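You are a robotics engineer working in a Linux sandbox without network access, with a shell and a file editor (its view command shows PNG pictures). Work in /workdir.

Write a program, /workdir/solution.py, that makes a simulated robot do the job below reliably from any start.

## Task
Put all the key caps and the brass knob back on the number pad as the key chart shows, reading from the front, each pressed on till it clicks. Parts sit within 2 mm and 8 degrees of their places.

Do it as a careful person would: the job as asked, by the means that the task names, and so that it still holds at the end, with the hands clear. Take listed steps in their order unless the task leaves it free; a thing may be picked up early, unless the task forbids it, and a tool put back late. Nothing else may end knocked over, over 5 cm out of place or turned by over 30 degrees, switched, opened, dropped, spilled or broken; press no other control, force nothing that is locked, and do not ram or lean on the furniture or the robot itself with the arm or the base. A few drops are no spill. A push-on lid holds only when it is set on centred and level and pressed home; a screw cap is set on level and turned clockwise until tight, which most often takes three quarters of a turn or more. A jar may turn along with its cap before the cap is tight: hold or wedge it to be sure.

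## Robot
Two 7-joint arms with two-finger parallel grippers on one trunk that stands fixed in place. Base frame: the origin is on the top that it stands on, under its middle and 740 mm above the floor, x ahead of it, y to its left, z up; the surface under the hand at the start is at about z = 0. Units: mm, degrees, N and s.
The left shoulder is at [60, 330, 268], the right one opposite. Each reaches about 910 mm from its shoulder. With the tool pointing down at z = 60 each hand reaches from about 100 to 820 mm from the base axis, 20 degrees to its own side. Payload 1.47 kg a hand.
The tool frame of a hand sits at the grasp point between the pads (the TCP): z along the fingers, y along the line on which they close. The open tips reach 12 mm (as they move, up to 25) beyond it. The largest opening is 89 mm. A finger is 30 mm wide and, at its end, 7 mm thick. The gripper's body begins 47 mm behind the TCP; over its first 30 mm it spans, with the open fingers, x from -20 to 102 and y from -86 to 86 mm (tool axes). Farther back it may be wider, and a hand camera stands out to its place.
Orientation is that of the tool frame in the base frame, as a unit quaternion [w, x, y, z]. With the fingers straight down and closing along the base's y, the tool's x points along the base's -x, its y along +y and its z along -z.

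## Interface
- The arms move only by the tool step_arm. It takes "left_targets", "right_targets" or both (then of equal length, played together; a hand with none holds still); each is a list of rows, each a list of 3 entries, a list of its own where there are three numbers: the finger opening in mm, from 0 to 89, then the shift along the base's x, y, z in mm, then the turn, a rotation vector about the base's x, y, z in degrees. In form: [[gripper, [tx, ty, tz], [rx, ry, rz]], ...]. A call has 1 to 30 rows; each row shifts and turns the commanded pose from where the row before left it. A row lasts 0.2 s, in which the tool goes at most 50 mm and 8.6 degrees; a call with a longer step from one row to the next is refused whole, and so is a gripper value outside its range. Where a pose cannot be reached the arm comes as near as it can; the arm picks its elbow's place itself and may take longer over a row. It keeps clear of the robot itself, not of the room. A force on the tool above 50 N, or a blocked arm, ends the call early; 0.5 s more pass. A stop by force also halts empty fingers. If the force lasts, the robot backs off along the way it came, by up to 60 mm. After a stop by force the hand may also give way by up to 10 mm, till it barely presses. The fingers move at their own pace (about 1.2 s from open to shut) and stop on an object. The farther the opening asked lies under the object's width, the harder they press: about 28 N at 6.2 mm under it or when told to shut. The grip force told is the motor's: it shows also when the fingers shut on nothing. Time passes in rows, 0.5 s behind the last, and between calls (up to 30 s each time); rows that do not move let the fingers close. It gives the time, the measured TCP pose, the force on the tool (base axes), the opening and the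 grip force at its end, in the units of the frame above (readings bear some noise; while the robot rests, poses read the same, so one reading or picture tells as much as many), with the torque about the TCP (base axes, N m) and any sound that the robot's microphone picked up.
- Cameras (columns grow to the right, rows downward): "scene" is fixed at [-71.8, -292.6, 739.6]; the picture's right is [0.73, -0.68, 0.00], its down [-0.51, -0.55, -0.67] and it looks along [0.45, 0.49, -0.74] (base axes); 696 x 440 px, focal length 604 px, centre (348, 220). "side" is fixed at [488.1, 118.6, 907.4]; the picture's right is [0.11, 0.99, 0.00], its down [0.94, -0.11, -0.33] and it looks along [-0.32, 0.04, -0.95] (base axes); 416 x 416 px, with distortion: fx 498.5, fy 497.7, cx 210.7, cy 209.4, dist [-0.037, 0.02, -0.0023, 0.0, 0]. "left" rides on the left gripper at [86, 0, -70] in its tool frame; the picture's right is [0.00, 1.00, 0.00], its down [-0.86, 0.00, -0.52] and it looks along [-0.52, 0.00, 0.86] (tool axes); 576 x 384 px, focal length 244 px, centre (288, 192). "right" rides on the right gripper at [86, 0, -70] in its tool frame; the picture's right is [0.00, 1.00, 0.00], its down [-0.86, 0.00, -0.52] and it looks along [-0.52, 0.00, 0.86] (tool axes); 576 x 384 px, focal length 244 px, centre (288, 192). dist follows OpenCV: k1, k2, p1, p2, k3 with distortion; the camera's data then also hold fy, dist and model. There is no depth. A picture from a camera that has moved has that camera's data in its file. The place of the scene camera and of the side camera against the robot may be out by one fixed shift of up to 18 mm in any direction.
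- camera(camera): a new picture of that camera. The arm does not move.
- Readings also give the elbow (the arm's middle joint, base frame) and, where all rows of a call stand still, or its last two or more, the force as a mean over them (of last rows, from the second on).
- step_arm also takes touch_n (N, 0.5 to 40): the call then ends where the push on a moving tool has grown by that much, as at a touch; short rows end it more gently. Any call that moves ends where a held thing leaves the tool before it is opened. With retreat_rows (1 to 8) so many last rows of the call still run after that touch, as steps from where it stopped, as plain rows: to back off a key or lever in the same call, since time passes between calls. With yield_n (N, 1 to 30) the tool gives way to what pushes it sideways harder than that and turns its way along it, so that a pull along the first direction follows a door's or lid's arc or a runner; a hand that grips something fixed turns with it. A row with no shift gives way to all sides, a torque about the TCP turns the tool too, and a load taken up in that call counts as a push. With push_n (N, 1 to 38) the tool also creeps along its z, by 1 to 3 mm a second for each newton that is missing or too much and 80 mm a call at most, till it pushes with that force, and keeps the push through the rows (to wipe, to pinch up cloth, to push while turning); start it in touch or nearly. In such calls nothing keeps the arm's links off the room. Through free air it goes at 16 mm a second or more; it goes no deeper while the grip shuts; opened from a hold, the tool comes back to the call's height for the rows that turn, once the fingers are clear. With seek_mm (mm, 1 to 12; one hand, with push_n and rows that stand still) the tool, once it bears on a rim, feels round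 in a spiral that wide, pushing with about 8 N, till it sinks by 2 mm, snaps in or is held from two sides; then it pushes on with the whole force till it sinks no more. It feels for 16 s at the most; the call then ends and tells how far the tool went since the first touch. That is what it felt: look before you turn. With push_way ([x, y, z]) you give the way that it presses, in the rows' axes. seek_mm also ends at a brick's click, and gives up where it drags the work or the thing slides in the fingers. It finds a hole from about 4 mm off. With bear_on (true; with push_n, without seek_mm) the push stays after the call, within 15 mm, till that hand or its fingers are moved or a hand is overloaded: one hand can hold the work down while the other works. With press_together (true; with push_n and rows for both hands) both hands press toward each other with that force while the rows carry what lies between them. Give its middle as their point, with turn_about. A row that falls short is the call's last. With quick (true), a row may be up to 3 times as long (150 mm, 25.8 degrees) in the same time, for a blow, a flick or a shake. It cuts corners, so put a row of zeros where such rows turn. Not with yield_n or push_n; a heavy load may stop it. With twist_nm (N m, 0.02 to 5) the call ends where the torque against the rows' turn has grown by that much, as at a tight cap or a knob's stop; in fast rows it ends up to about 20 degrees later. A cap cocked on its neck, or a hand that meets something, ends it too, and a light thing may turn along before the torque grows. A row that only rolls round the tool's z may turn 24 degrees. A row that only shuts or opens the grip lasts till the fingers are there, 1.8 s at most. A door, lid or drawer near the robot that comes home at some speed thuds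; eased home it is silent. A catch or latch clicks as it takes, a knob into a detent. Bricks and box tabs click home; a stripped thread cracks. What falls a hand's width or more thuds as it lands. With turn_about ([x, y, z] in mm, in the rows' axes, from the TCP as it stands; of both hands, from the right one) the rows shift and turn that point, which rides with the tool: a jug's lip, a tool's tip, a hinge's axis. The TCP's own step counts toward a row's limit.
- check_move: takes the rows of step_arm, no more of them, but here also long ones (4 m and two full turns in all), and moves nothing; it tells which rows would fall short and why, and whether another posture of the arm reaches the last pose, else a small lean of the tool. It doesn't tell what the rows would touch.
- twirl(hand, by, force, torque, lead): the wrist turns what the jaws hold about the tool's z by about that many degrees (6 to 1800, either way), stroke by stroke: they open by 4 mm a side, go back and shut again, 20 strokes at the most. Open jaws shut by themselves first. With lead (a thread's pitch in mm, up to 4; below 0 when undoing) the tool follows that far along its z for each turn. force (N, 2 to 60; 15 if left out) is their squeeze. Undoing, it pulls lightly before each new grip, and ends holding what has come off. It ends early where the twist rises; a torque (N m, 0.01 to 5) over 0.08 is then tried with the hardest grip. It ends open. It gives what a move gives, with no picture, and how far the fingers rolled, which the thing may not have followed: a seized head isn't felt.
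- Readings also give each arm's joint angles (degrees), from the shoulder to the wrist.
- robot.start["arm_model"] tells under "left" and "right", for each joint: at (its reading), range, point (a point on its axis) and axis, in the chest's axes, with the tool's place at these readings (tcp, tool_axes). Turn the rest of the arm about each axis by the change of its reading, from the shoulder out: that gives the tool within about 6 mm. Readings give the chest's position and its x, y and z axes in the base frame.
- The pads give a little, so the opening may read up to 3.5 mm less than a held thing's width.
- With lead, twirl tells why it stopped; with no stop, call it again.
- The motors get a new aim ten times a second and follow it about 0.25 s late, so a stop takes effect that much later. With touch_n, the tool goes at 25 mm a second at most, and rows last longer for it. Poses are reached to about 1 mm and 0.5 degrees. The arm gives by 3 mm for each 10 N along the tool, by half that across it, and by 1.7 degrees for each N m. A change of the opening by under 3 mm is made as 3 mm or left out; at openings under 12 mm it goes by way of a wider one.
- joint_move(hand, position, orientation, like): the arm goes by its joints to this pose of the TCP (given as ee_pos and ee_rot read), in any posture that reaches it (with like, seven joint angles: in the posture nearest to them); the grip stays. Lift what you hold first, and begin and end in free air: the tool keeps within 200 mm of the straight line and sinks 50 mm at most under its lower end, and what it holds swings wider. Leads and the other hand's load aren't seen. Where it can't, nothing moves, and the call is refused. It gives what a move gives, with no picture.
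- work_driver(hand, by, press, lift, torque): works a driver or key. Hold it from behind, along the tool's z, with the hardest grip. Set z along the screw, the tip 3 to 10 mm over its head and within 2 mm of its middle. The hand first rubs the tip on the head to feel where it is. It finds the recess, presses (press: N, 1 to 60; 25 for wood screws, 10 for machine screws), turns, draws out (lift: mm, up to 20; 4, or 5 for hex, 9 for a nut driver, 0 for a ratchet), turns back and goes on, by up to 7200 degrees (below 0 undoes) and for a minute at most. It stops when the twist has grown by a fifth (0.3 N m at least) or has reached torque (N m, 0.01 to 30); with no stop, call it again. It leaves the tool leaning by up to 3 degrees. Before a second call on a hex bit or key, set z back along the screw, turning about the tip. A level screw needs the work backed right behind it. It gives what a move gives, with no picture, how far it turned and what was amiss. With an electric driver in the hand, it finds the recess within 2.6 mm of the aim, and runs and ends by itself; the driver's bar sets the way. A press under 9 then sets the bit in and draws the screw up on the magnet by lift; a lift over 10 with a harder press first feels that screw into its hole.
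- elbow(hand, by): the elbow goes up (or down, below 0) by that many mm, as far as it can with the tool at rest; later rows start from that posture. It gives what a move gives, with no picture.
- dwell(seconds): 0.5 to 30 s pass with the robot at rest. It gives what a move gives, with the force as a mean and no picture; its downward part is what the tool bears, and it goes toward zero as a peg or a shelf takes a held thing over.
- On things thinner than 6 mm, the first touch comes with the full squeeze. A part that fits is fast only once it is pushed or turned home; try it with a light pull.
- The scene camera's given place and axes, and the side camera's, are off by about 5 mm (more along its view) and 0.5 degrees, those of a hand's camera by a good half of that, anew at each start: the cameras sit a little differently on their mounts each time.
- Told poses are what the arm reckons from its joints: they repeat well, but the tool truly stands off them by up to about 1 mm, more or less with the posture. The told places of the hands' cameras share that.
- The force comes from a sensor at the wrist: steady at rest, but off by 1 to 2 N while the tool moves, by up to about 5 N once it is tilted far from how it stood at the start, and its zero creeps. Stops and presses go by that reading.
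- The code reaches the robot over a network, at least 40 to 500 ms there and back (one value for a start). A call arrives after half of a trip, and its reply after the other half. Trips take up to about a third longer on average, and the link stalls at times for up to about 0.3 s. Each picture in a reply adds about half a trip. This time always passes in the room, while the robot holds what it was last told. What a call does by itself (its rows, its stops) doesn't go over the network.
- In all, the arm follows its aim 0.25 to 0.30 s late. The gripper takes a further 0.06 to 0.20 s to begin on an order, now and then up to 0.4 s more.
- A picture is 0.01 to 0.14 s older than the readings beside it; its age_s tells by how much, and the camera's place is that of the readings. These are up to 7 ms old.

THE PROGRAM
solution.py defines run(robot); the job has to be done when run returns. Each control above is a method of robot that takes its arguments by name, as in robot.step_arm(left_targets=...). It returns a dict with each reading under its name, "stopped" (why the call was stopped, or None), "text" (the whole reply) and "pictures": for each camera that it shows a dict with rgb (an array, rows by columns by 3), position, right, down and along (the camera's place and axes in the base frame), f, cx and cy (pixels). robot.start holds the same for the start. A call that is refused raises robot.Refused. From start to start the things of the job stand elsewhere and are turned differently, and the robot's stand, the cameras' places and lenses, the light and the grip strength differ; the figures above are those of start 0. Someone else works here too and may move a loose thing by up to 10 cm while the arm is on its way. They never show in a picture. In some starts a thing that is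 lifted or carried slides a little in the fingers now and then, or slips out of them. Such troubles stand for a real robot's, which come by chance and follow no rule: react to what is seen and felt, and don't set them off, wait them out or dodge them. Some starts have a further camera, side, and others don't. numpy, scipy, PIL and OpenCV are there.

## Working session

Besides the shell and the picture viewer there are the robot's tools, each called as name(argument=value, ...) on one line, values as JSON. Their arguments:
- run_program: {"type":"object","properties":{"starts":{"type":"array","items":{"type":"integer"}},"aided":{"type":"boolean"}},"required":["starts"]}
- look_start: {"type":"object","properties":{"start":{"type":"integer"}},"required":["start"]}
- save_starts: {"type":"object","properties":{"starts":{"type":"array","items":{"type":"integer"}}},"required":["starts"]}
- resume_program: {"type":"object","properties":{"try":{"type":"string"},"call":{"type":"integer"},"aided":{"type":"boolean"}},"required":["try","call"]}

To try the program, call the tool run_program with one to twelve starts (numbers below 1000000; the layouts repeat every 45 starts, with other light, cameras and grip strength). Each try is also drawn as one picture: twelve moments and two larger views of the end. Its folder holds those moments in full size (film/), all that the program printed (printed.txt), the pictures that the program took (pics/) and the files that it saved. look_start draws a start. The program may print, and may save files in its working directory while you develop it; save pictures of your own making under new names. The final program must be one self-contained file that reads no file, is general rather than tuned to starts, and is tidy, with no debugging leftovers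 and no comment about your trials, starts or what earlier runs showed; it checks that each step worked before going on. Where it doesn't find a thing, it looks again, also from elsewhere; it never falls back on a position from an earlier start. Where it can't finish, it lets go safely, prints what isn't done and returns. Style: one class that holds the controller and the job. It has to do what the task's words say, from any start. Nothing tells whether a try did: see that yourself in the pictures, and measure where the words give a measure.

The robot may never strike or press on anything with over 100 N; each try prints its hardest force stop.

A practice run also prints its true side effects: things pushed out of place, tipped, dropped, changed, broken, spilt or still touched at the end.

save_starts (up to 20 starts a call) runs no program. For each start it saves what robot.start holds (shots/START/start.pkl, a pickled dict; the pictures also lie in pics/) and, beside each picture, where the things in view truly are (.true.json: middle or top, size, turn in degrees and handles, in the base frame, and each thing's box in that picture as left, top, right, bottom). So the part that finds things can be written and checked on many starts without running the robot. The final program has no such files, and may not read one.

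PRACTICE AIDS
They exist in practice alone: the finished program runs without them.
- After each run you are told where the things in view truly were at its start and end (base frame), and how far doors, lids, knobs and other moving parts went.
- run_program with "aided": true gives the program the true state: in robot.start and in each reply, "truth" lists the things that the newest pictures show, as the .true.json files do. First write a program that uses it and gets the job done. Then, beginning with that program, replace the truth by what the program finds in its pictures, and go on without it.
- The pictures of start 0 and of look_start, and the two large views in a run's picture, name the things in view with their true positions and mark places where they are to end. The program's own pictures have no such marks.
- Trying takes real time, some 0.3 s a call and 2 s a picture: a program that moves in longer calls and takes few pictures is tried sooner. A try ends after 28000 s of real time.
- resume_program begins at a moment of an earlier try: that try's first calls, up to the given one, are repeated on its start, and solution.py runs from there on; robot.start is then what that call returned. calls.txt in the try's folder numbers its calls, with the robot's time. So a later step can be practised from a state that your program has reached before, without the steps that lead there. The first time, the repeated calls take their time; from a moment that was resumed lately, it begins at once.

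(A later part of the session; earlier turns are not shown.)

View /workdir/dev/m0.png

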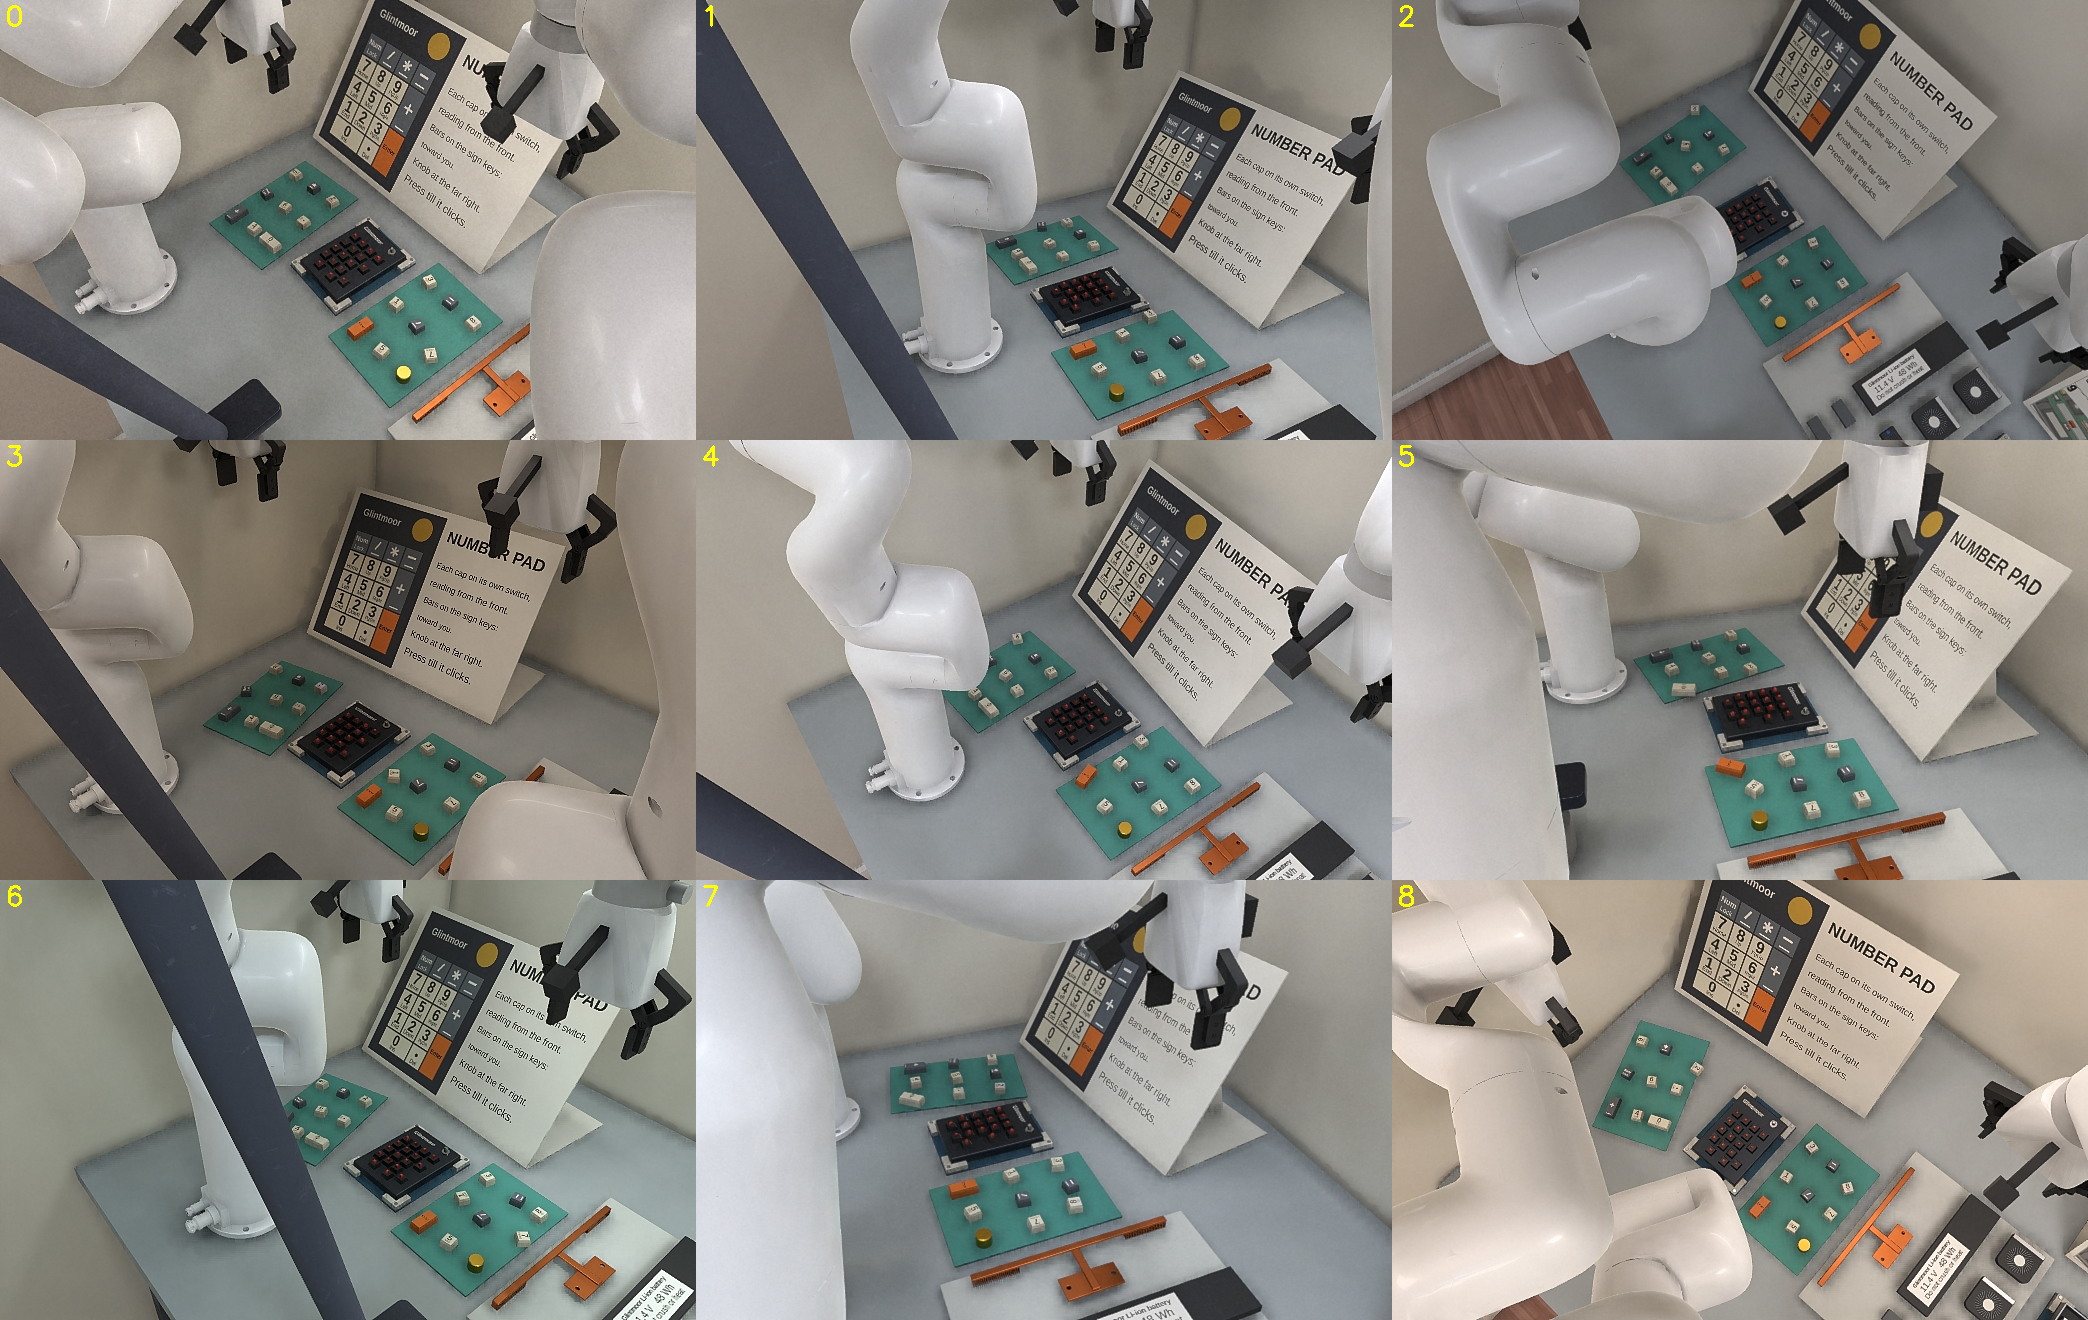

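View /workdir/dev/m1.png

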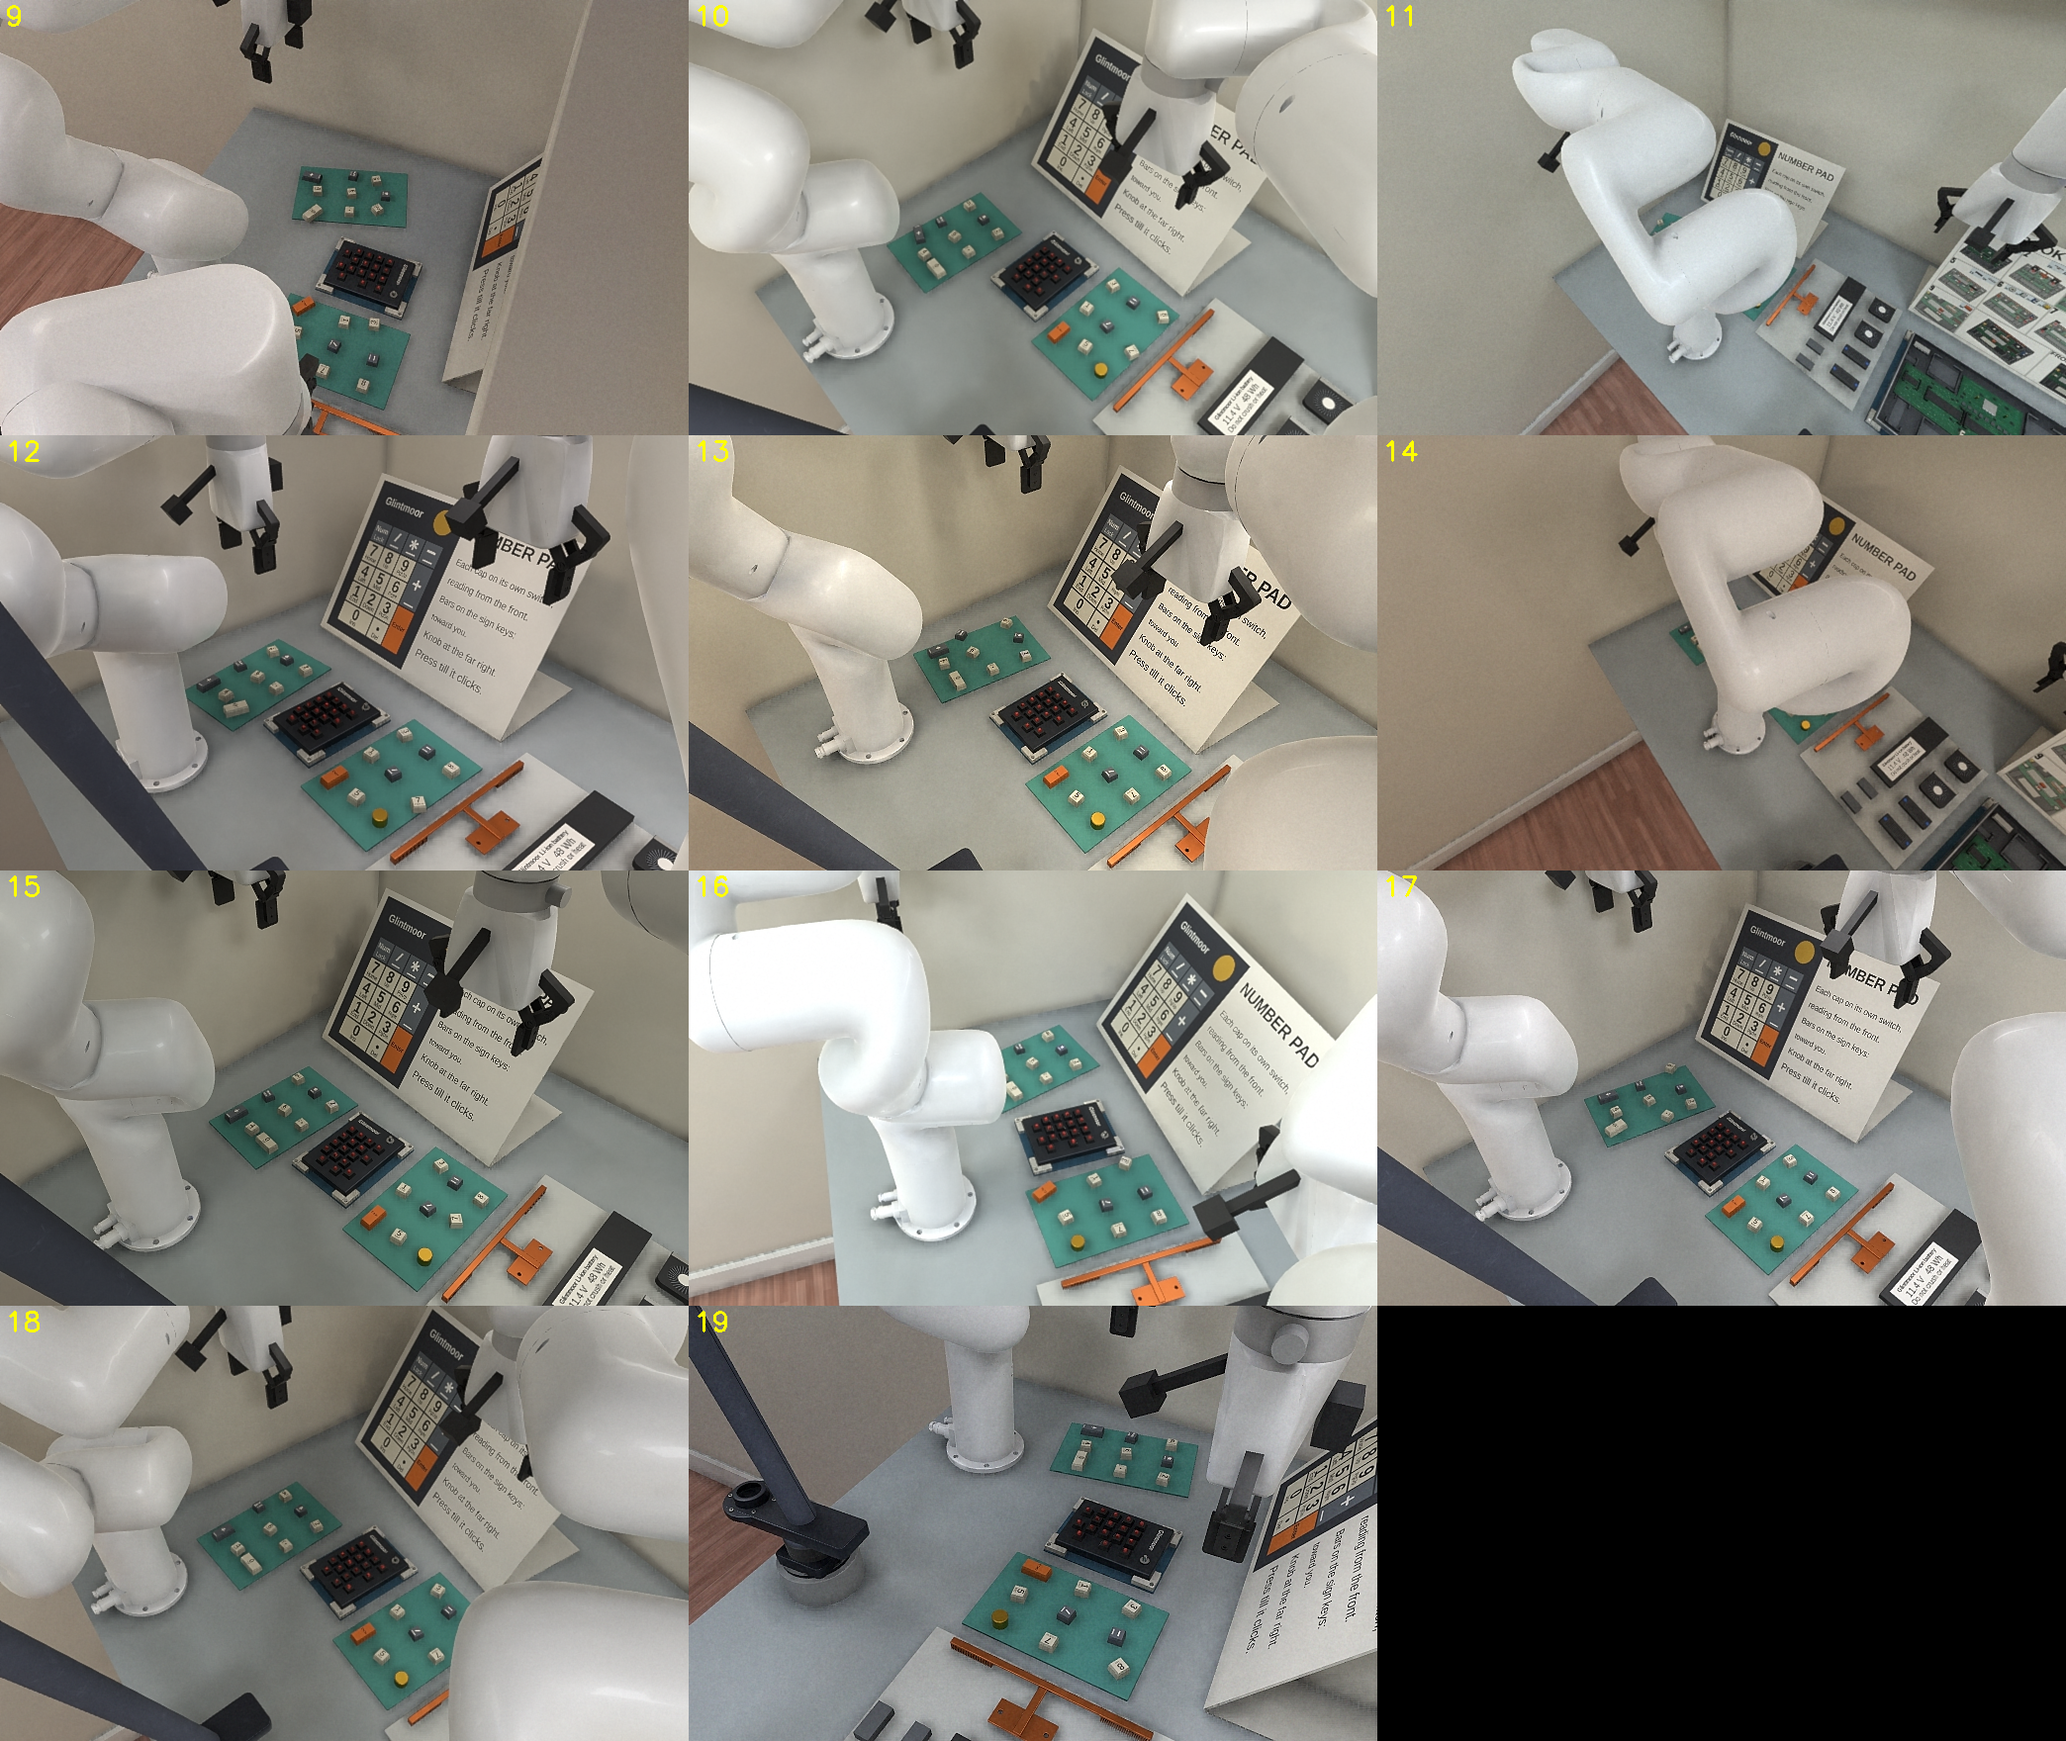

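```bash
cd /workdir && cat > dev/truth.py <<'E'
import json,glob,pickle,numpy as np
def truth(i):
    T={}
    for f in glob.glob(f'shots/{i}/pics/*.true.json'):
        for t in json.load(open(f))['things']:
            T[t['name']]=t
    return T
if __name__=='__main__':
    names={}
    for i in range(48):
        T=truth(i)
        s=pickle.load(open(f'shots/{i}/start.pkl','rb'))
        for n,t in T.items(): names.setdefault(n,[]).append((i,t))
        def c(n):
            return [int(v) for v in T[n]['centre'][:2]]+[int(T[n]['yaw'])] if n in T else None
        print(i,len(T),'side' in s['pictures'],'L',np.round(s['left_ee_pos']).astype(int),'R',np.round(s['right_ee_pos']).astype(int),'knob',c('brass knob'),'nine',c('nine key cap'),'plus',c('plus key cap'),'8',c('eight key cap'))
    for n,l in names.items():
        print(n,len(l),l[0][1]['size'],l[0][1].get('foot_top_z'),set(t['tilt'] for _,t in l), sorted(int(t['yaw']) for _,t in l) if 'cap' in n else '')
E
python3 dev/truth.py
```

```text
0 16 True L [326 329 261] R [461 -40 274] knob [242, -60, 85] nine [382, 335, 2] plus [250, 330, -88] 8 [374, -72, -5]
1 16 True L [393 507 352] R [464  14 312] knob [227, 149, 94] nine [335, 569, 8] plus [204, 549, -82] 8 [359, 159, 4]
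2 16 True L [ 66 624 265] R [462  25 284] knob [234, 212, 96] nine [285, 681, 154] plus [146, 625, -75] 8 [365, 225, 6]
3 16 True L [357 397 352] R [462 -19 334] knob [271, -29, 90] nine [378, 389, 100] plus [245, 350, -77] 8 [403, -29, 0]
4 16 True L [421 483 317] R [463  10 300] knob [268, 82, 95] nine [314, 503, 167] plus [180, 465, -80] 8 [399, 93, 5]
5 16 True L [280 369 315] R [389  46 283] knob [264, -14, 94] nine [308, 404, 17] plus [181, 365, -73] 8 [396, -4, 4]
6 16 True L [404 469 260] R [387  62 292] knob [230, 52, 90] nine [318, 492, 17] plus [208, 450, -62] 8 [362, 53, 0]
7 16 True L [383 453 352] R [463  10 269] knob [237, 13, 92] nine [354, 406, -7] plus [223, 422, -97] 8 [359, 30, 82]
8 16 True L [153 609 314] R [456  83 287] knob [234, 191, 96] nine [272, 641, 28] plus [156, 578, -62] 8 [351, 208, -29]
9 16 True L [ 66 624 307] R [385  72 344] knob [243, 298, 96] nine [216, 702, 128] plus [98, 654, 99] 8 [374, 311, 6]
10 16 True L [367 403 353] R [390  30 312] knob [271, -19, 86] nine [363, 385, -7] plus [249, 399, 152] 8 [417, -33, -132]
11 16 True L [ 67 624 352] R [463   6 347] knob [231, 280, 96] nine [213, 709, 161] plus [110, 648, -65] 8 [363, 293, 6]
12 16 True L [253 387 249] R [390  32 319] knob [236, 59, 93] nine [318, 459, 81] plus [186, 443, -79] 8 [368, 66, 3]
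13 16 True L [370 385 341] R [389  47 303] knob [257, 2, 94] nine [370, 426, 30] plus [226, 432, -94] 8 [389, 11, 4]
14 16 True L [ 66 624 264] R [462  19 287] knob [198, 258, 99] nine [203, 667, 9] plus [73, 647, -81] 8 [328, 278, 9]
15 16 True L [347 434 340] R [388  55 318] knob [276, 10, 91] nine [392, 397, -3] plus [261, 404, -93] 8 [408, 13, 1]
16 16 True L [ 66 624 325] R [390  29 299] knob [255, 214, 97] nine [317, 653, 20] plus [194, 607, -70] 8 [386, 229, 7]
17 16 True L [357 406 352] R [463  24 349] knob [261, -23, 88] nine [411, 390, 17] plus [271, 411, -107] 8 [393, -27, -2]
18 16 True L [314 339 278] R [462  15 300] knob [266, -53, 87] nine [339, 343, 1] plus [207, 340, -89] 8 [412, -65, 147]
19 16 True L [268 378 256] R [460  46 261] knob [241, 26, 86] nine [335, 458, 7] plus [204, 442, -83] 8 [393, 22, -122]
20 16 True L [307 347 248] R [462 -30 258] knob [255, -43, 86] nine [366, 346, -10] plus [236, 369, -100] 8 [387, -52, -4]
21 16 True L [302 406 283] R [462  16 327] knob [279, -14, 87] nine [429, 400, -2] plus [316, 398, -85] 8 [411, -20, -3]
22 16 True L [332 430 282] R [456  76 280] knob [224, 60, 91] nine [339, 489, 178] plus [185, 482, -144] 8 [356, 64, 1]
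23 16 True L [267 378 285] R [519   0 262] knob [242, -39, 86] nine [397, 349, -27] plus [279, 410, -117] 8 [383, -36, 48]
24 16 True L [259 384 272] R [457  72 270] knob [287, 32, 91] nine [445, 435, -9] plus [314, 455, -99] 8 [419, 35, 1]
25 16 True L [ 68 730 341] R [463  13 340] knob [233, 305, 92] nine [246, 691, 4] plus [115, 682, -86] 8 [375, 296, -155]
26 16 True L [421 328 332] R [462   3 294] knob [256, -67, 86] nine [393, 318, -13] plus [284, 358, 51] 8 [388, -77, -4]
27 16 True L [430 501 278] R [389  48 305] knob [227, 65, 94] nine [362, 499, 3] plus [231, 492, -87] 8 [359, 75, 4]
28 16 True L [ 66 624 343] R [387  61 344] knob [207, 240, 94] nine [224, 688, 23] plus [103, 636, -67] 8 [339, 249, 4]
29 16 True L [356 356 330] R [462  22 337] knob [269, -58, 84] nine [359, 348, 98] plus [224, 348, -96] 8 [401, -71, -6]
30 16 True L [345 310 351] R [390 -38 324] knob [254, -52, 86] nine [434, 332, -63] plus [288, 357, -105] 8 [385, -62, -4]
31 16 True L [ 69 731 273] R [386  70 352] knob [218, 306, 92] nine [251, 704, 7] plus [120, 688, -83] 8 [350, 310, 2]
32 16 True L [300 352 285] R [462  32 295] knob [238, -67, 84] nine [388, 331, -18] plus [262, 371, -108] 8 [369, -81, -6]
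33 16 True L [ 66 624 268] R [460  54 248] knob [238, 211, 89] nine [264, 615, 10] plus [149, 601, -123] 8 [378, 218, 37]
34 16 True L [391 426 349] R [389  51 334] knob [250, -7, 107] nine [375, 397, -17] plus [264, 415, -100] 8 [398, -1, 0]
35 16 True L [352 402 352] R [389  45 311] knob [262, 4, 88] nine [306, 422, 15] plus [178, 387, -75] 8 [394, 0, -2]
36 16 True L [423 481 302] R [463   4 338] knob [220, 73, -117] nine [296, 513, 20] plus [172, 469, -70] 8 [366, 94, 6]
37 16 True L [324 434 271] R [463  14 246] knob [243, 168, 92] nine [322, 603, 138] plus [190, 587, -89] 8 [374, 165, 137]
38 16 True L [423 482 266] R [463   7 299] knob [267, 73, 97] nine [338, 479, 1] plus [206, 477, -89] 8 [398, 90, 7]
39 16 True L [360 394 314] R [463   1 304] knob [256, 76, 61] nine [352, 505, -10] plus [222, 529, -100] 8 [385, 99, 4]
40 16 True L [332 419 351] R [388  49 320] knob [235, -5, 88] nine [358, 433, 7] plus [227, 418, -83] 8 [367, -11, -2]
41 16 True L [433 472 282] R [541   1 276] knob [239, 62, 88] nine [320, 468, 7] plus [189, 452, -83] 8 [371, 58, -2]
42 16 True L [430 466 278] R [387  60 288] knob [260, 78, 92] nine [298, 511, 22] plus [176, 461, -68] 8 [392, 84, 2]
43 16 True L [360 460 352] R [ 434 -330  352] knob [203, 54, -40] nine [394, 450, -24] plus [274, 503, -114] 8 [346, 43, -6]
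44 16 True L [ 66 624 342] R [386  68 309] knob [225, 257, 92] nine [255, 647, 4] plus [123, 637, -86] 8 [357, 262, 2]
45 16 True L [391 342 311] R [387 -58 331] knob [242, -60, 85] nine [382, 335, 2] plus [250, 330, -88] 8 [374, -72, -5]
46 16 True L [376 463 338] R [512   4 250] knob [227, 149, 94] nine [335, 569, 8] plus [204, 549, -82] 8 [359, 159, 4]
47 16 True L [331 468 352] R [509  15 309] knob [234, 212, 96] nine [286, 681, 154] plus [146, 625, -75] 8 [366, 225, 6]
brass knob 48 [20.0, 20.0, 15.0] [4.0, 19.0] {0} 
lock key cap 48 [18.0, 18.0, 12.0] [4.0, 16.0] {0} [-172, -163, -146, -127, -124, -117, -115, -113, -110, -110, -110, -109, -107, -107, -106, -106, -106, -103, -103, -102, -99, -99, -98, -98, -97, -93, -93, -93, -90, -89, -85, -85, -85, -83, -83, -80, -80, -79, -78, -77, -75, -72, -28, 6, 13, 45, 46, 136]
divide key cap 48 [18.0, 18.0, 12.0] [4.0, 16.0] {0} [-102, -102, -102, -101, -101, -100, -100, -100, -100, -100, -100, -99, -99, -98, -98, -98, -98, -97, -96, -96, -95, -95, -95, -94, -94, -94, -94, -94, -94, -93, -92, -92, -92, -92, -92, -92, -92, -91, -90, -90, -90, -90, -90, -90, -89, -89, -87, -8]
times key cap 48 [18.0, 18.0, 12.0] [4.0, 16.0] {0} [-170, -156, -134, -117, -114, -108, -107, -105, -103, -100, -99, -97, -97, -96, -96, -93, -92, -90, -89, -89, -88, -88, -87, -86, -86, -83, -83, -83, -82, -82, -81, -80, -80, -79, -77, -75, -75, -73, -73, -70, -70, -69, -68, -67, -62, -49, 81, 164]
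minus key cap 48 [18.0, 18.0, 12.0] [4.0, 16.0] {0} [-91, -91, -91, -90, -90, -89, -89, -89, -89, -89, -88, -88, -87, -87, -87, -86, -85, -85, -84, -84, -84, -83, -83, -83, -83, -83, -83, -82, -81, -81, -81, -81, -81, -81, -81, -80, -79, -79, -79, -79, -79, -79, -78, -78, -76, -40, -20, 15]
seven key cap 48 [18.0, 18.0, 12.0] [4.0, 16.0] {0} [-180, -180, -179, -178, -178, -178, -178, -178, -178, -176, -176, -176, -176, -176, -176, -176, -175, -174, -174, -174, -174, -173, -171, -159, -129, -107, -103, -30, -4, 37, 39, 46, 66, 69, 145, 145, 174, 174, 174, 176, 176, 176, 176, 177, 178, 178, 178, 178]
eight key cap 48 [18.0, 18.0, 12.0] [4.0, 16.0] {0} [-155, -132, -122, -29, -6, -6, -6, -5, -5, -4, -4, -4, -3, -2, -2, -2, -2, 0, 0, 0, 1, 1, 1, 2, 2, 2, 3, 4, 4, 4, 4, 4, 4, 4, 5, 6, 6, 6, 6, 6, 7, 7, 9, 37, 48, 82, 137, 147]
nine key cap 48 [18.0, 18.0, 12.0] [4.0, 16.0] {0} [-63, -27, -24, -18, -17, -13, -10, -10, -9, -7, -7, -3, -2, 1, 1, 2, 2, 3, 4, 4, 7, 7, 7, 7, 8, 8, 9, 10, 15, 17, 17, 17, 20, 20, 22, 23, 28, 30, 81, 98, 100, 128, 138, 154, 154, 161, 167, 178]
plus key cap 48 [18.0, 37.0, 12.0] [4.0, 16.0] {0} [-144, -123, -117, -114, -108, -107, -105, -100, -100, -100, -99, -97, -96, -94, -93, -89, -89, -89, -88, -88, -87, -86, -86, -85, -83, -83, -83, -83, -82, -82, -81, -80, -79, -77, -75, -75, -75, -73, -70, -70, -68, -67, -65, -62, -62, 51, 99, 152]
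four key cap 48 [18.0, 18.0, 12.0] [4.0, 16.0] {0} [-170, -111, -108, -102, -101, -99, -97, -94, -93, -91, -91, -88, -87, -86, -84, -83, -83, -83, -82, -82, -81, -80, -77, -77, -77, -76, -76, -75, -74, -74, -73, -71, -69, -69, -69, -67, -67, -64, -64, -63, -63, -62, -59, -56, -2, 48, 74, 91]
five key cap 48 [18.0, 18.0, 12.0] [4.0, 16.0] {0} [-167, -128, -86, -86, -86, -85, -85, -84, -84, -84, -84, -84, -83, -83, -83, -82, -82, -82, -81, -80, -80, -80, -79, -79, -79, -78, -78, -78, -78, -78, -77, -76, -76, -76, -76, -76, -75, -74, -74, -74, -74, -74, -73, -73, -71, 10, 16, 131]
six key cap 48 [18.0, 18.0, 12.0] [4.0, 16.0] {0} [-123, -123, -105, -102, -96, -95, -93, -91, -88, -87, -85, -85, -84, -81, -80, -77, -77, -76, -76, -75, -74, -74, -71, -71, -71, -71, -70, -70, -68, -68, -67, -65, -63, -61, -61, -58, -58, -57, -56, -55, -53, -52, -50, -1, 40, 98, 116, 117]
one key cap 48 [18.0, 18.0, 12.0] [4.0, 16.0] {0} [-140, -107, -94, -88, -88, -87, -87, -86, -86, -86, -86, -86, -86, -85, -85, -84, -84, -84, -84, -83, -82, -81, -81, -80, -80, -80, -80, -79, -78, -78, -78, -78, -78, -78, -78, -77, -76, -76, -76, -76, -76, -76, -75, -75, -73, 1, 67, 82]
two key cap 48 [18.0, 18.0, 12.0] [4.0, 16.0] {0} [-167, -155, -155, -128, -123, -122, -120, -115, -113, -111, -108, -108, -105, -105, -104, -102, -101, -100, -98, -97, -97, -97, -96, -96, -95, -94, -94, -91, -91, -91, -90, -90, -88, -88, -87, -85, -83, -83, -81, -78, -78, -76, 15, 56, 105, 118, 162, 165]
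three key cap 48 [18.0, 18.0, 12.0] [4.0, 16.0] {0} [-108, -108, -108, -107, -107, -106, -106, -106, -106, -105, -104, -104, -104, -104, -103, -102, -102, -102, -101, -101, -100, -100, -100, -100, -100, -99, -98, -98, -98, -98, -98, -96, -96, -96, -96, -96, -93, -84, -75, 3, 3, 5, 50, 93, 94, 107, 113, 139]
enter key cap 48 [18.0, 37.0, 12.0] [4.0, 16.0] {0} [-96, -96, -96, -95, -95, -94, -94, -94, -94, -94, -94, -93, -93, -92, -92, -92, -92, -91, -90, -90, -90, -89, -89, -89, -88, -88, -88, -88, -88, -87, -86, -86, -86, -86, -86, -86, -84, -84, -84, -84, -84, -83, -81, -28, 59, 85, 115, 117]
```

```bash
cd /workdir && cat > dev/geo.py <<'E'
import numpy as np,cv2,pickle
def cam(p):
    R=np.array([p['right'],p['down'],p['along']],float)
    return R,np.array(p['position'],float)
def back(p,uv,z):
    R,c=cam(p); uv=np.atleast_2d(uv).astype(float)
    d=np.c_[(uv[:,0]-p['cx'])/p['f'],(uv[:,1]-p['cy'])/p.get('fy',p['f']),np.ones(len(uv))]@R
    return c+d*((z-c[2])/d[:,2])[:,None]
def proj(p,X):
    R,c=cam(p); Y=(np.atleast_2d(X)-c)@R.T
    return np.c_[Y[:,0]/Y[:,2]*p['f']+p['cx'],Y[:,1]/Y[:,2]*p.get('fy',p['f'])+p['cy']]
E
python3 - <<'E'
import sys; sys.path.insert(0,'dev')
from geo import *
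s=pickle.load(open('shots/0/start.pkl','rb'))
p=s['pictures']['scene']
print(back(p,[[352,262]],20))
print('chart foot',back(p,[[313,137],[487,272],[556,218]],0))
print('mats',back(p,[[209,217],[305,161],[357,203],[262,271],[328,336],[438,263],[502,320],[392,408]],4))
l=s['pictures']['left']
print('chart foot L',back(l,[[70,200],[330,207]],0))
print('wall foot',back(l,[[408,20],[345,190]],0))
for i in [1,9,25,31,11]:
    s=pickle.load(open(f'shots/{i}/start.pkl','rb'))
    print(i,{k:np.round(v['position']) for k,v in s['pictures'].items()}, s['left_joint angles'], s['right_joint angles'])
ims=[]
for i in [9,25,31,11,14,28]:
    s=pickle.load(open(f'shots/{i}/start.pkl','rb'))
    ims.append(s['pictures']['left']['rgb'][:,:,::-1])
cv2.imwrite('dev/a.png',np.vstack([np.hstack(ims[:3]),np.hstack(ims[3:])]))
E
```

```text
[[312.98149273 114.30946363  20.        ]]
chart foot [[472.12716689 391.66177802   0.        ]
 [461.66205724 -28.37928633   0.        ]
 [632.98515197 -35.77199288   0.        ]]
mats [[212.98810155 351.0740497    4.        ]
 [415.82669493 347.6622324    4.        ]
 [413.03264387 209.0520727    4.        ]
 [209.38001243 203.61535371   4.        ]
 [207.94607943  50.75448661   4.        ]
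 [417.179228    32.18380903   4.        ]
 [406.9965248  -97.93471434   4.        ]
 [198.06744005 -83.76290584   4.        ]]
chart foot L [[455.31725837 -22.89317958   0.        ]
 [469.18195591 398.70777135   0.        ]]
wall foot [[2.16829826e+02 4.62982714e+02 5.68434189e-14]
 [4.36635354e+02 4.19481043e+02 0.00000000e+00]]
1 {'scene': array([ -57., -342.,  626.]), 'right': array([378.,  14., 382.]), 'left': array([307., 508., 422.]), 'side': array([ 428., -492.,  307.])} [-53.5, -21.2, 20.5, 116.1, 7.3, 83.9, 144.9] [32.2, 10.2, 9.1, 90.8, -1.4, 79.1, -138.3]
9 {'scene': array([512., -30., 884.]), 'right': array([300.,  72., 414.]), 'left': array([-20., 625., 376.]), 'side': array([ 131., -439.,  499.])} [-85.1, -36.7, -2.7, 136.3, -1.6, 80.4, 92.9] [44.7, 8.0, 7.0, 88.2, -1.0, 83.8, -128.2]
25 {'scene': array([-102.,   51.,  772.]), 'right': array([377.,  13., 410.]), 'left': array([-17., 731., 410.]), 'side': array([ 302.,  277., 1083.])} [-87.1, -15.2, -1.5, 114.2, -0.4, 80.9, 91.6] [31.3, 10.5, 10.5, 85.9, -1.9, 83.8, -138.2]
31 {'scene': array([  -2.,  529., 1021.]), 'right': array([300.,  70., 422.]), 'left': array([-17., 732., 343.]), 'side': array([ 312., -413.,  422.])} [-89.1, -14.7, 0.3, 124.8, 0.2, 69.9, 91.1] [47.3, 7.9, 4.0, 87.1, -0.6, 85.1, -128.6]
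11 {'scene': array([-96.,  69., 792.]), 'right': array([377.,   6., 417.]), 'left': array([-20., 624., 422.]), 'side': array([ 383.,  161., 1050.])} [-82.0, -35.8, -4.6, 128.2, -2.7, 87.5, 94.4] [31.1, 9.6, 9.8, 85.9, -1.7, 84.6, -139.0]
```

View /workdir/dev/a.png

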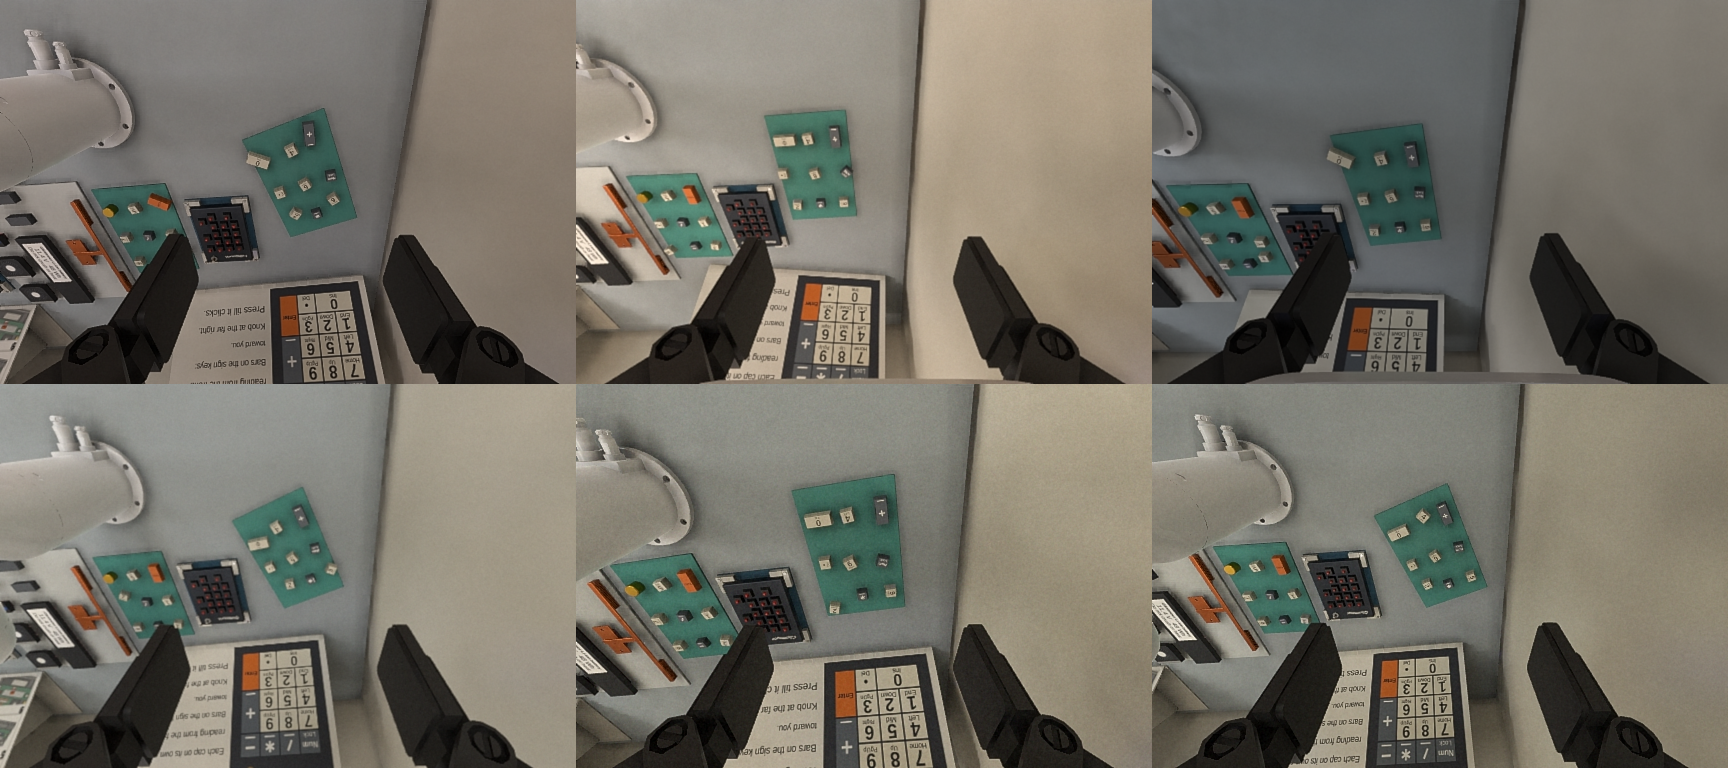

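```bash
cd /workdir && cat > dev/lib.py <<'E'
import numpy as np, pickle, time
from scipy.spatial.transform import Rotation as Ro
DOWN=np.diag([-1.,1,-1])
def Rz(a): return Ro.from_euler('z',a,degrees=True).as_matrix()
def Ry(a): return Ro.from_euler('y',a,degrees=True).as_matrix()
def q2R(q): return Ro.from_quat([q[1],q[2],q[3],q[0]]).as_matrix()
class Ctl:
    def __init__(s,robot):
        s.r=robot; s.last=robot.start; s.log=[]
        s.pos={h:np.array(s.last[h+'_ee_pos']) for h in('left','right')}
        s.rot={h:q2R(s.last[h+'_ee_rot']) for h in('left','right')}
        s.grip={h:s.last[h+'_opening'] for h in('left','right')}
        s.shots=[]
    def go(s,h,p=None,R=None,grip=None,step=40,astep=8,hold=0,sync=False,**kw):
        if sync: s.sync(h)
        p=s.pos[h] if p is None else np.array(p,float); R=s.rot[h] if R is None else R
        if grip is not None: s.grip[h]=grip
        d=p-s.pos[h]; rv=Ro.from_matrix(R@s.rot[h].T).as_rotvec(degrees=True)
        n=max(1,int(np.ceil(max(np.linalg.norm(d)/step,np.linalg.norm(rv)/astep))))
        rows=[[float(s.grip[h]),(d/n).tolist(),(rv/n).tolist()]]*n+[[float(s.grip[h]),[0,0,0],[0,0,0]]]*hold
        for i in range(0,len(rows),30):
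            s.last=s.r.step_arm(**{h+'_targets':rows[i:i+30]},**kw)
            if s.last['stopped']: break
        s.pos[h]=p; s.rot[h]=R
        if s.last['stopped']: s.sync(h)
        s.say(h)
        return s.last
    def say(s,h):
        l=s.last
        e=Ro.from_matrix(q2R(l[h+'_ee_rot'])@s.rot[h].T).as_rotvec(degrees=True)
        extra=[x for x in l['text'].split('\n') if not x.startswith(('left_','right_','chest','t:'))]
        print('t',l['t'],h,'cmd',np.round(s.pos[h],1),'at',l[h+'_ee_pos'],'rot err',np.round(e,2),'F',l[h+'_wrist_force'],'op',l[h+'_opening'],l[h+'_grasp_force'],'stop',l['stopped'],extra, list(l.get('pictures',{})))
    def sync(s,h):
        s.pos[h]=np.array(s.last[h+'_ee_pos']); s.rot[h]=q2R(s.last[h+'_ee_rot'])
    def snap(s,c,tag=''):
        r=s.r.camera(camera=c); s.last=r if 'left_ee_pos' in r else s.last
        r=dict(r); r['tag']=tag
        s.shots.append(r); return r['pictures'][c]
    def save(s,name='shots.pkl'):
        pickle.dump(s.shots,open(name,'wb'))
E
cat > solution.py <<'E'
import sys,os
sys.path.insert(0,'/workdir/dev')
from lib import *
def run(robot):
    print(os.getcwd(), [a for a in dir(robot) if not a.startswith('_')])
    c=Ctl(robot); h='left'
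    c.go('right',[400,-300,300])
    c.go(h,[330,115,200],DOWN); print(c.last['text']); print(c.last.keys())
    c.snap(h); print(c.shots[-1]['text'],c.shots[-1].keys())
    c.go(h,[330,115,120]); c.snap(h)
    c.go(h,[330,115,70]); c.snap(h)
    c.go(h,[360,115,55]); c.snap(h)
    c.go(h,[370,115,70],Ry(25)@DOWN); c.snap(h)
    c.go(h,[370,115,50],Ry(25)@DOWN); c.snap(h)
    c.go(h,[330,115,70],Rz(90)@DOWN); c.snap(h)
    c.go(h,[330,115,70],DOWN)
    c.go(h,[330,-20,70],DOWN); c.snap(h)
    c.go(h,[312,-20,35],DOWN); c.snap(h)
    c.go(h,[330,-20,80],DOWN)
    c.go(h,[330,285,70],DOWN); c.snap(h)
    c.go(h,grip=0); c.snap(h); c.snap('scene'); c.snap('side')
    c.save()
E
```

```text
(no output)
```

run_program(starts=[0], aided=true)

```text
start 0: the program ran to its end; ended at 23 s after 27 calls; force stops 1, the hardest at 164 N; side effects: none; picture: runs/005_start0/film.png
truly, at the start (base frame, mm): brass knob middle [242.0, -60.0, 12.0], turned 85.0 degrees; lock key cap middle [316.0, 332.0, 10.0], turned -98.0 degrees; divide key cap middle [312.0, -20.0, 10.0], turned -101.0 degrees; times key cap middle [384.0, 289.0, 10.0], turned -88.0 degrees; minus key cap middle [378.0, -26.0, 10.0], turned -90.0 degrees; seven key cap middle [291.0, -65.0, 10.0], turned 145.0 degrees; eight key cap middle [374.0, -72.0, 10.0], turned -5.0 degrees; nine key cap middle [382.0, 335.0, 10.0], turned 2.0 degrees; plus key cap middle [250.0, 330.0, 10.0], turned -88.0 degrees; four key cap middle [252.0, 284.0, 10.0], turned -82.0 degrees; five key cap middle [246.0, -14.0, 10.0], turned -85.0 degrees; six key cap middle [318.0, 287.0, 10.0], turned -76.0 degrees; one key cap middle [316.0, 26.0, 10.0], turned -87.0 degrees; two key cap middle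 [386.0, 243.0, 10.0], turned -96.0 degrees; three key cap middle [382.0, 20.0, 10.0], turned -107.0 degrees; enter key cap middle [250.0, 31.0, 10.0], turned -95.0 degrees
truly, at the end (base frame, mm): brass knob middle [242.0, -60.0, 12.0], turned 85.0 degrees; lock key cap middle [316.0, 332.0, 10.0], turned -98.0 degrees; divide key cap middle [312.0, -20.0, 10.0], turned -101.0 degrees; times key cap middle [384.0, 289.0, 10.0], turned -88.0 degrees; minus key cap middle [378.0, -26.0, 10.0], turned -90.0 degrees; seven key cap middle [291.0, -65.0, 10.0], turned 145.0 degrees; eight key cap middle [374.0, -72.0, 10.0], turned -5.0 degrees; nine key cap middle [382.0, 335.0, 10.0], turned 2.0 degrees; plus key cap middle [250.0, 330.0, 10.0], turned -88.0 degrees; four key cap middle [252.0, 284.0, 10.0], turned -82.0 degrees; five key cap middle [246.0, -14.0, 10.0], turned -85.0 degrees; six key cap middle [318.0, 287.0, 10.0], turned -76.0 degrees; one key cap middle [316.0, 26.0, 10.0], turned -87.0 degrees; two key cap middle [386.0, 243.0, 10.0], turned -96.0 degrees; three key cap middle [382.0, 20.0, 10.0], turned -107.0 degrees; enter key cap middle [250.0, 31.0, 10.0], turned -95.0 degrees
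50.4] rot err [ 0.11 -0.04 -0.02] F [0.0, -0.2, 0.1] op 88.8 0.0 stop None ["left joints allow a turn about the tool's z of: [360.0, -10.0]"] []
t 14.1 left cmd [330. 115.  70.] at [360.1, 114.3, 54.9] rot err [-14.79  14.96 -67.98] F [0.0, 0.1, -0.1] op 88.8 0.2 stop None ['left hand out of reach, approached as far as the arm can: row 4 (row 4: joint 7 at its end (1 is at the shoulder); short by 3.0 mm and 7.0 degrees)', "left joints allow a turn about the tool's z of: [350.0, 0.0]"] []
t 15.7 left cmd [330. 115.  70.] at [359.6, 114.5, 54.8] rot err [ 4.96 19.36 -6.68] F [0.1, 0.0, -0.1] op 88.8 0.1 stop None ["left hand out of reach, approached as far as the arm can: row 5 (row 5: the arm would meet the robot's body; short by 0.0 mm and 7.0 degrees)", "left joints allow a turn about the tool's z of: [10.0, 0.0]"] []
t 16.5 left cmd [330. -20.  70.] at [359.6, 113.0, 54.9] rot err [ 4.96 19.36 -6.68] F [0.1, 0.0, -0.1] op 88.8 0.1 stop None ["left hand out of reach, approached as far as the arm can: row 1 (row 1: the arm would meet the robot's body; short by 32.0 mm and 0.0 degrees)", "left joints allow a turn about the tool's z of: [10.0, 0.0]"] []
t 17.3 left cmd [312. -20.  35.] at [359.6, 113.1, 54.9] rot err [ 4.96 19.36 -6.68] F [0.1, -0.1, -0.1] op 88.8 0.0 stop None ["left hand out of reach, approached as far as the arm can: row 1 (row 1: the arm would meet the robot's body; short by 39.0 mm and 0.0 degrees)", "left joints allow a turn about the tool's z of: [10.0, 0.0]"] []
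t 18.4 left cmd [330. -20.  80.] at [378.4, 113.5, 100.3] rot err [ 4.84 19.36 -6.57] F [0.1, -0.1, -0.4] op 88.8 0.0 stop None ["left joints allow a turn about the tool's z of: [360.0, -20.0]"] []
t 20.6 left cmd [377.8 371.4  92.7] at [377.8, 371.4, 92.7] rot err [0. 0. 0.] F [-0.7, -2.9, 1.4] op 88.8 0.1 stop stopped in row 8 (left hand): the force on the tool passed its limit at 164 N (the readings are from after the stop); the commanded pose is now the measured one ["left joints allow a turn about the tool's z of: [340.0, -60.0]", 'stops so far: 1, the hardest at 164 N', 'stopped in row 8 (left hand): the force on the tool passed its limit at 164 N (the readings are from after the stop); the commanded pose is now the measured one'] []
t 22.6 left cmd [377.8 371.4  92.7] at [377.4, 370.9, 92.1] rot err [-0.39  0.12  0.42] F [0.0, 0.0, -0.1] op 0.0 23.2 stop None ["left joints allow a turn about the tool's z of: [340.0, -60.0]", 'stops so far: 1, the hardest at 164 N'] []
```

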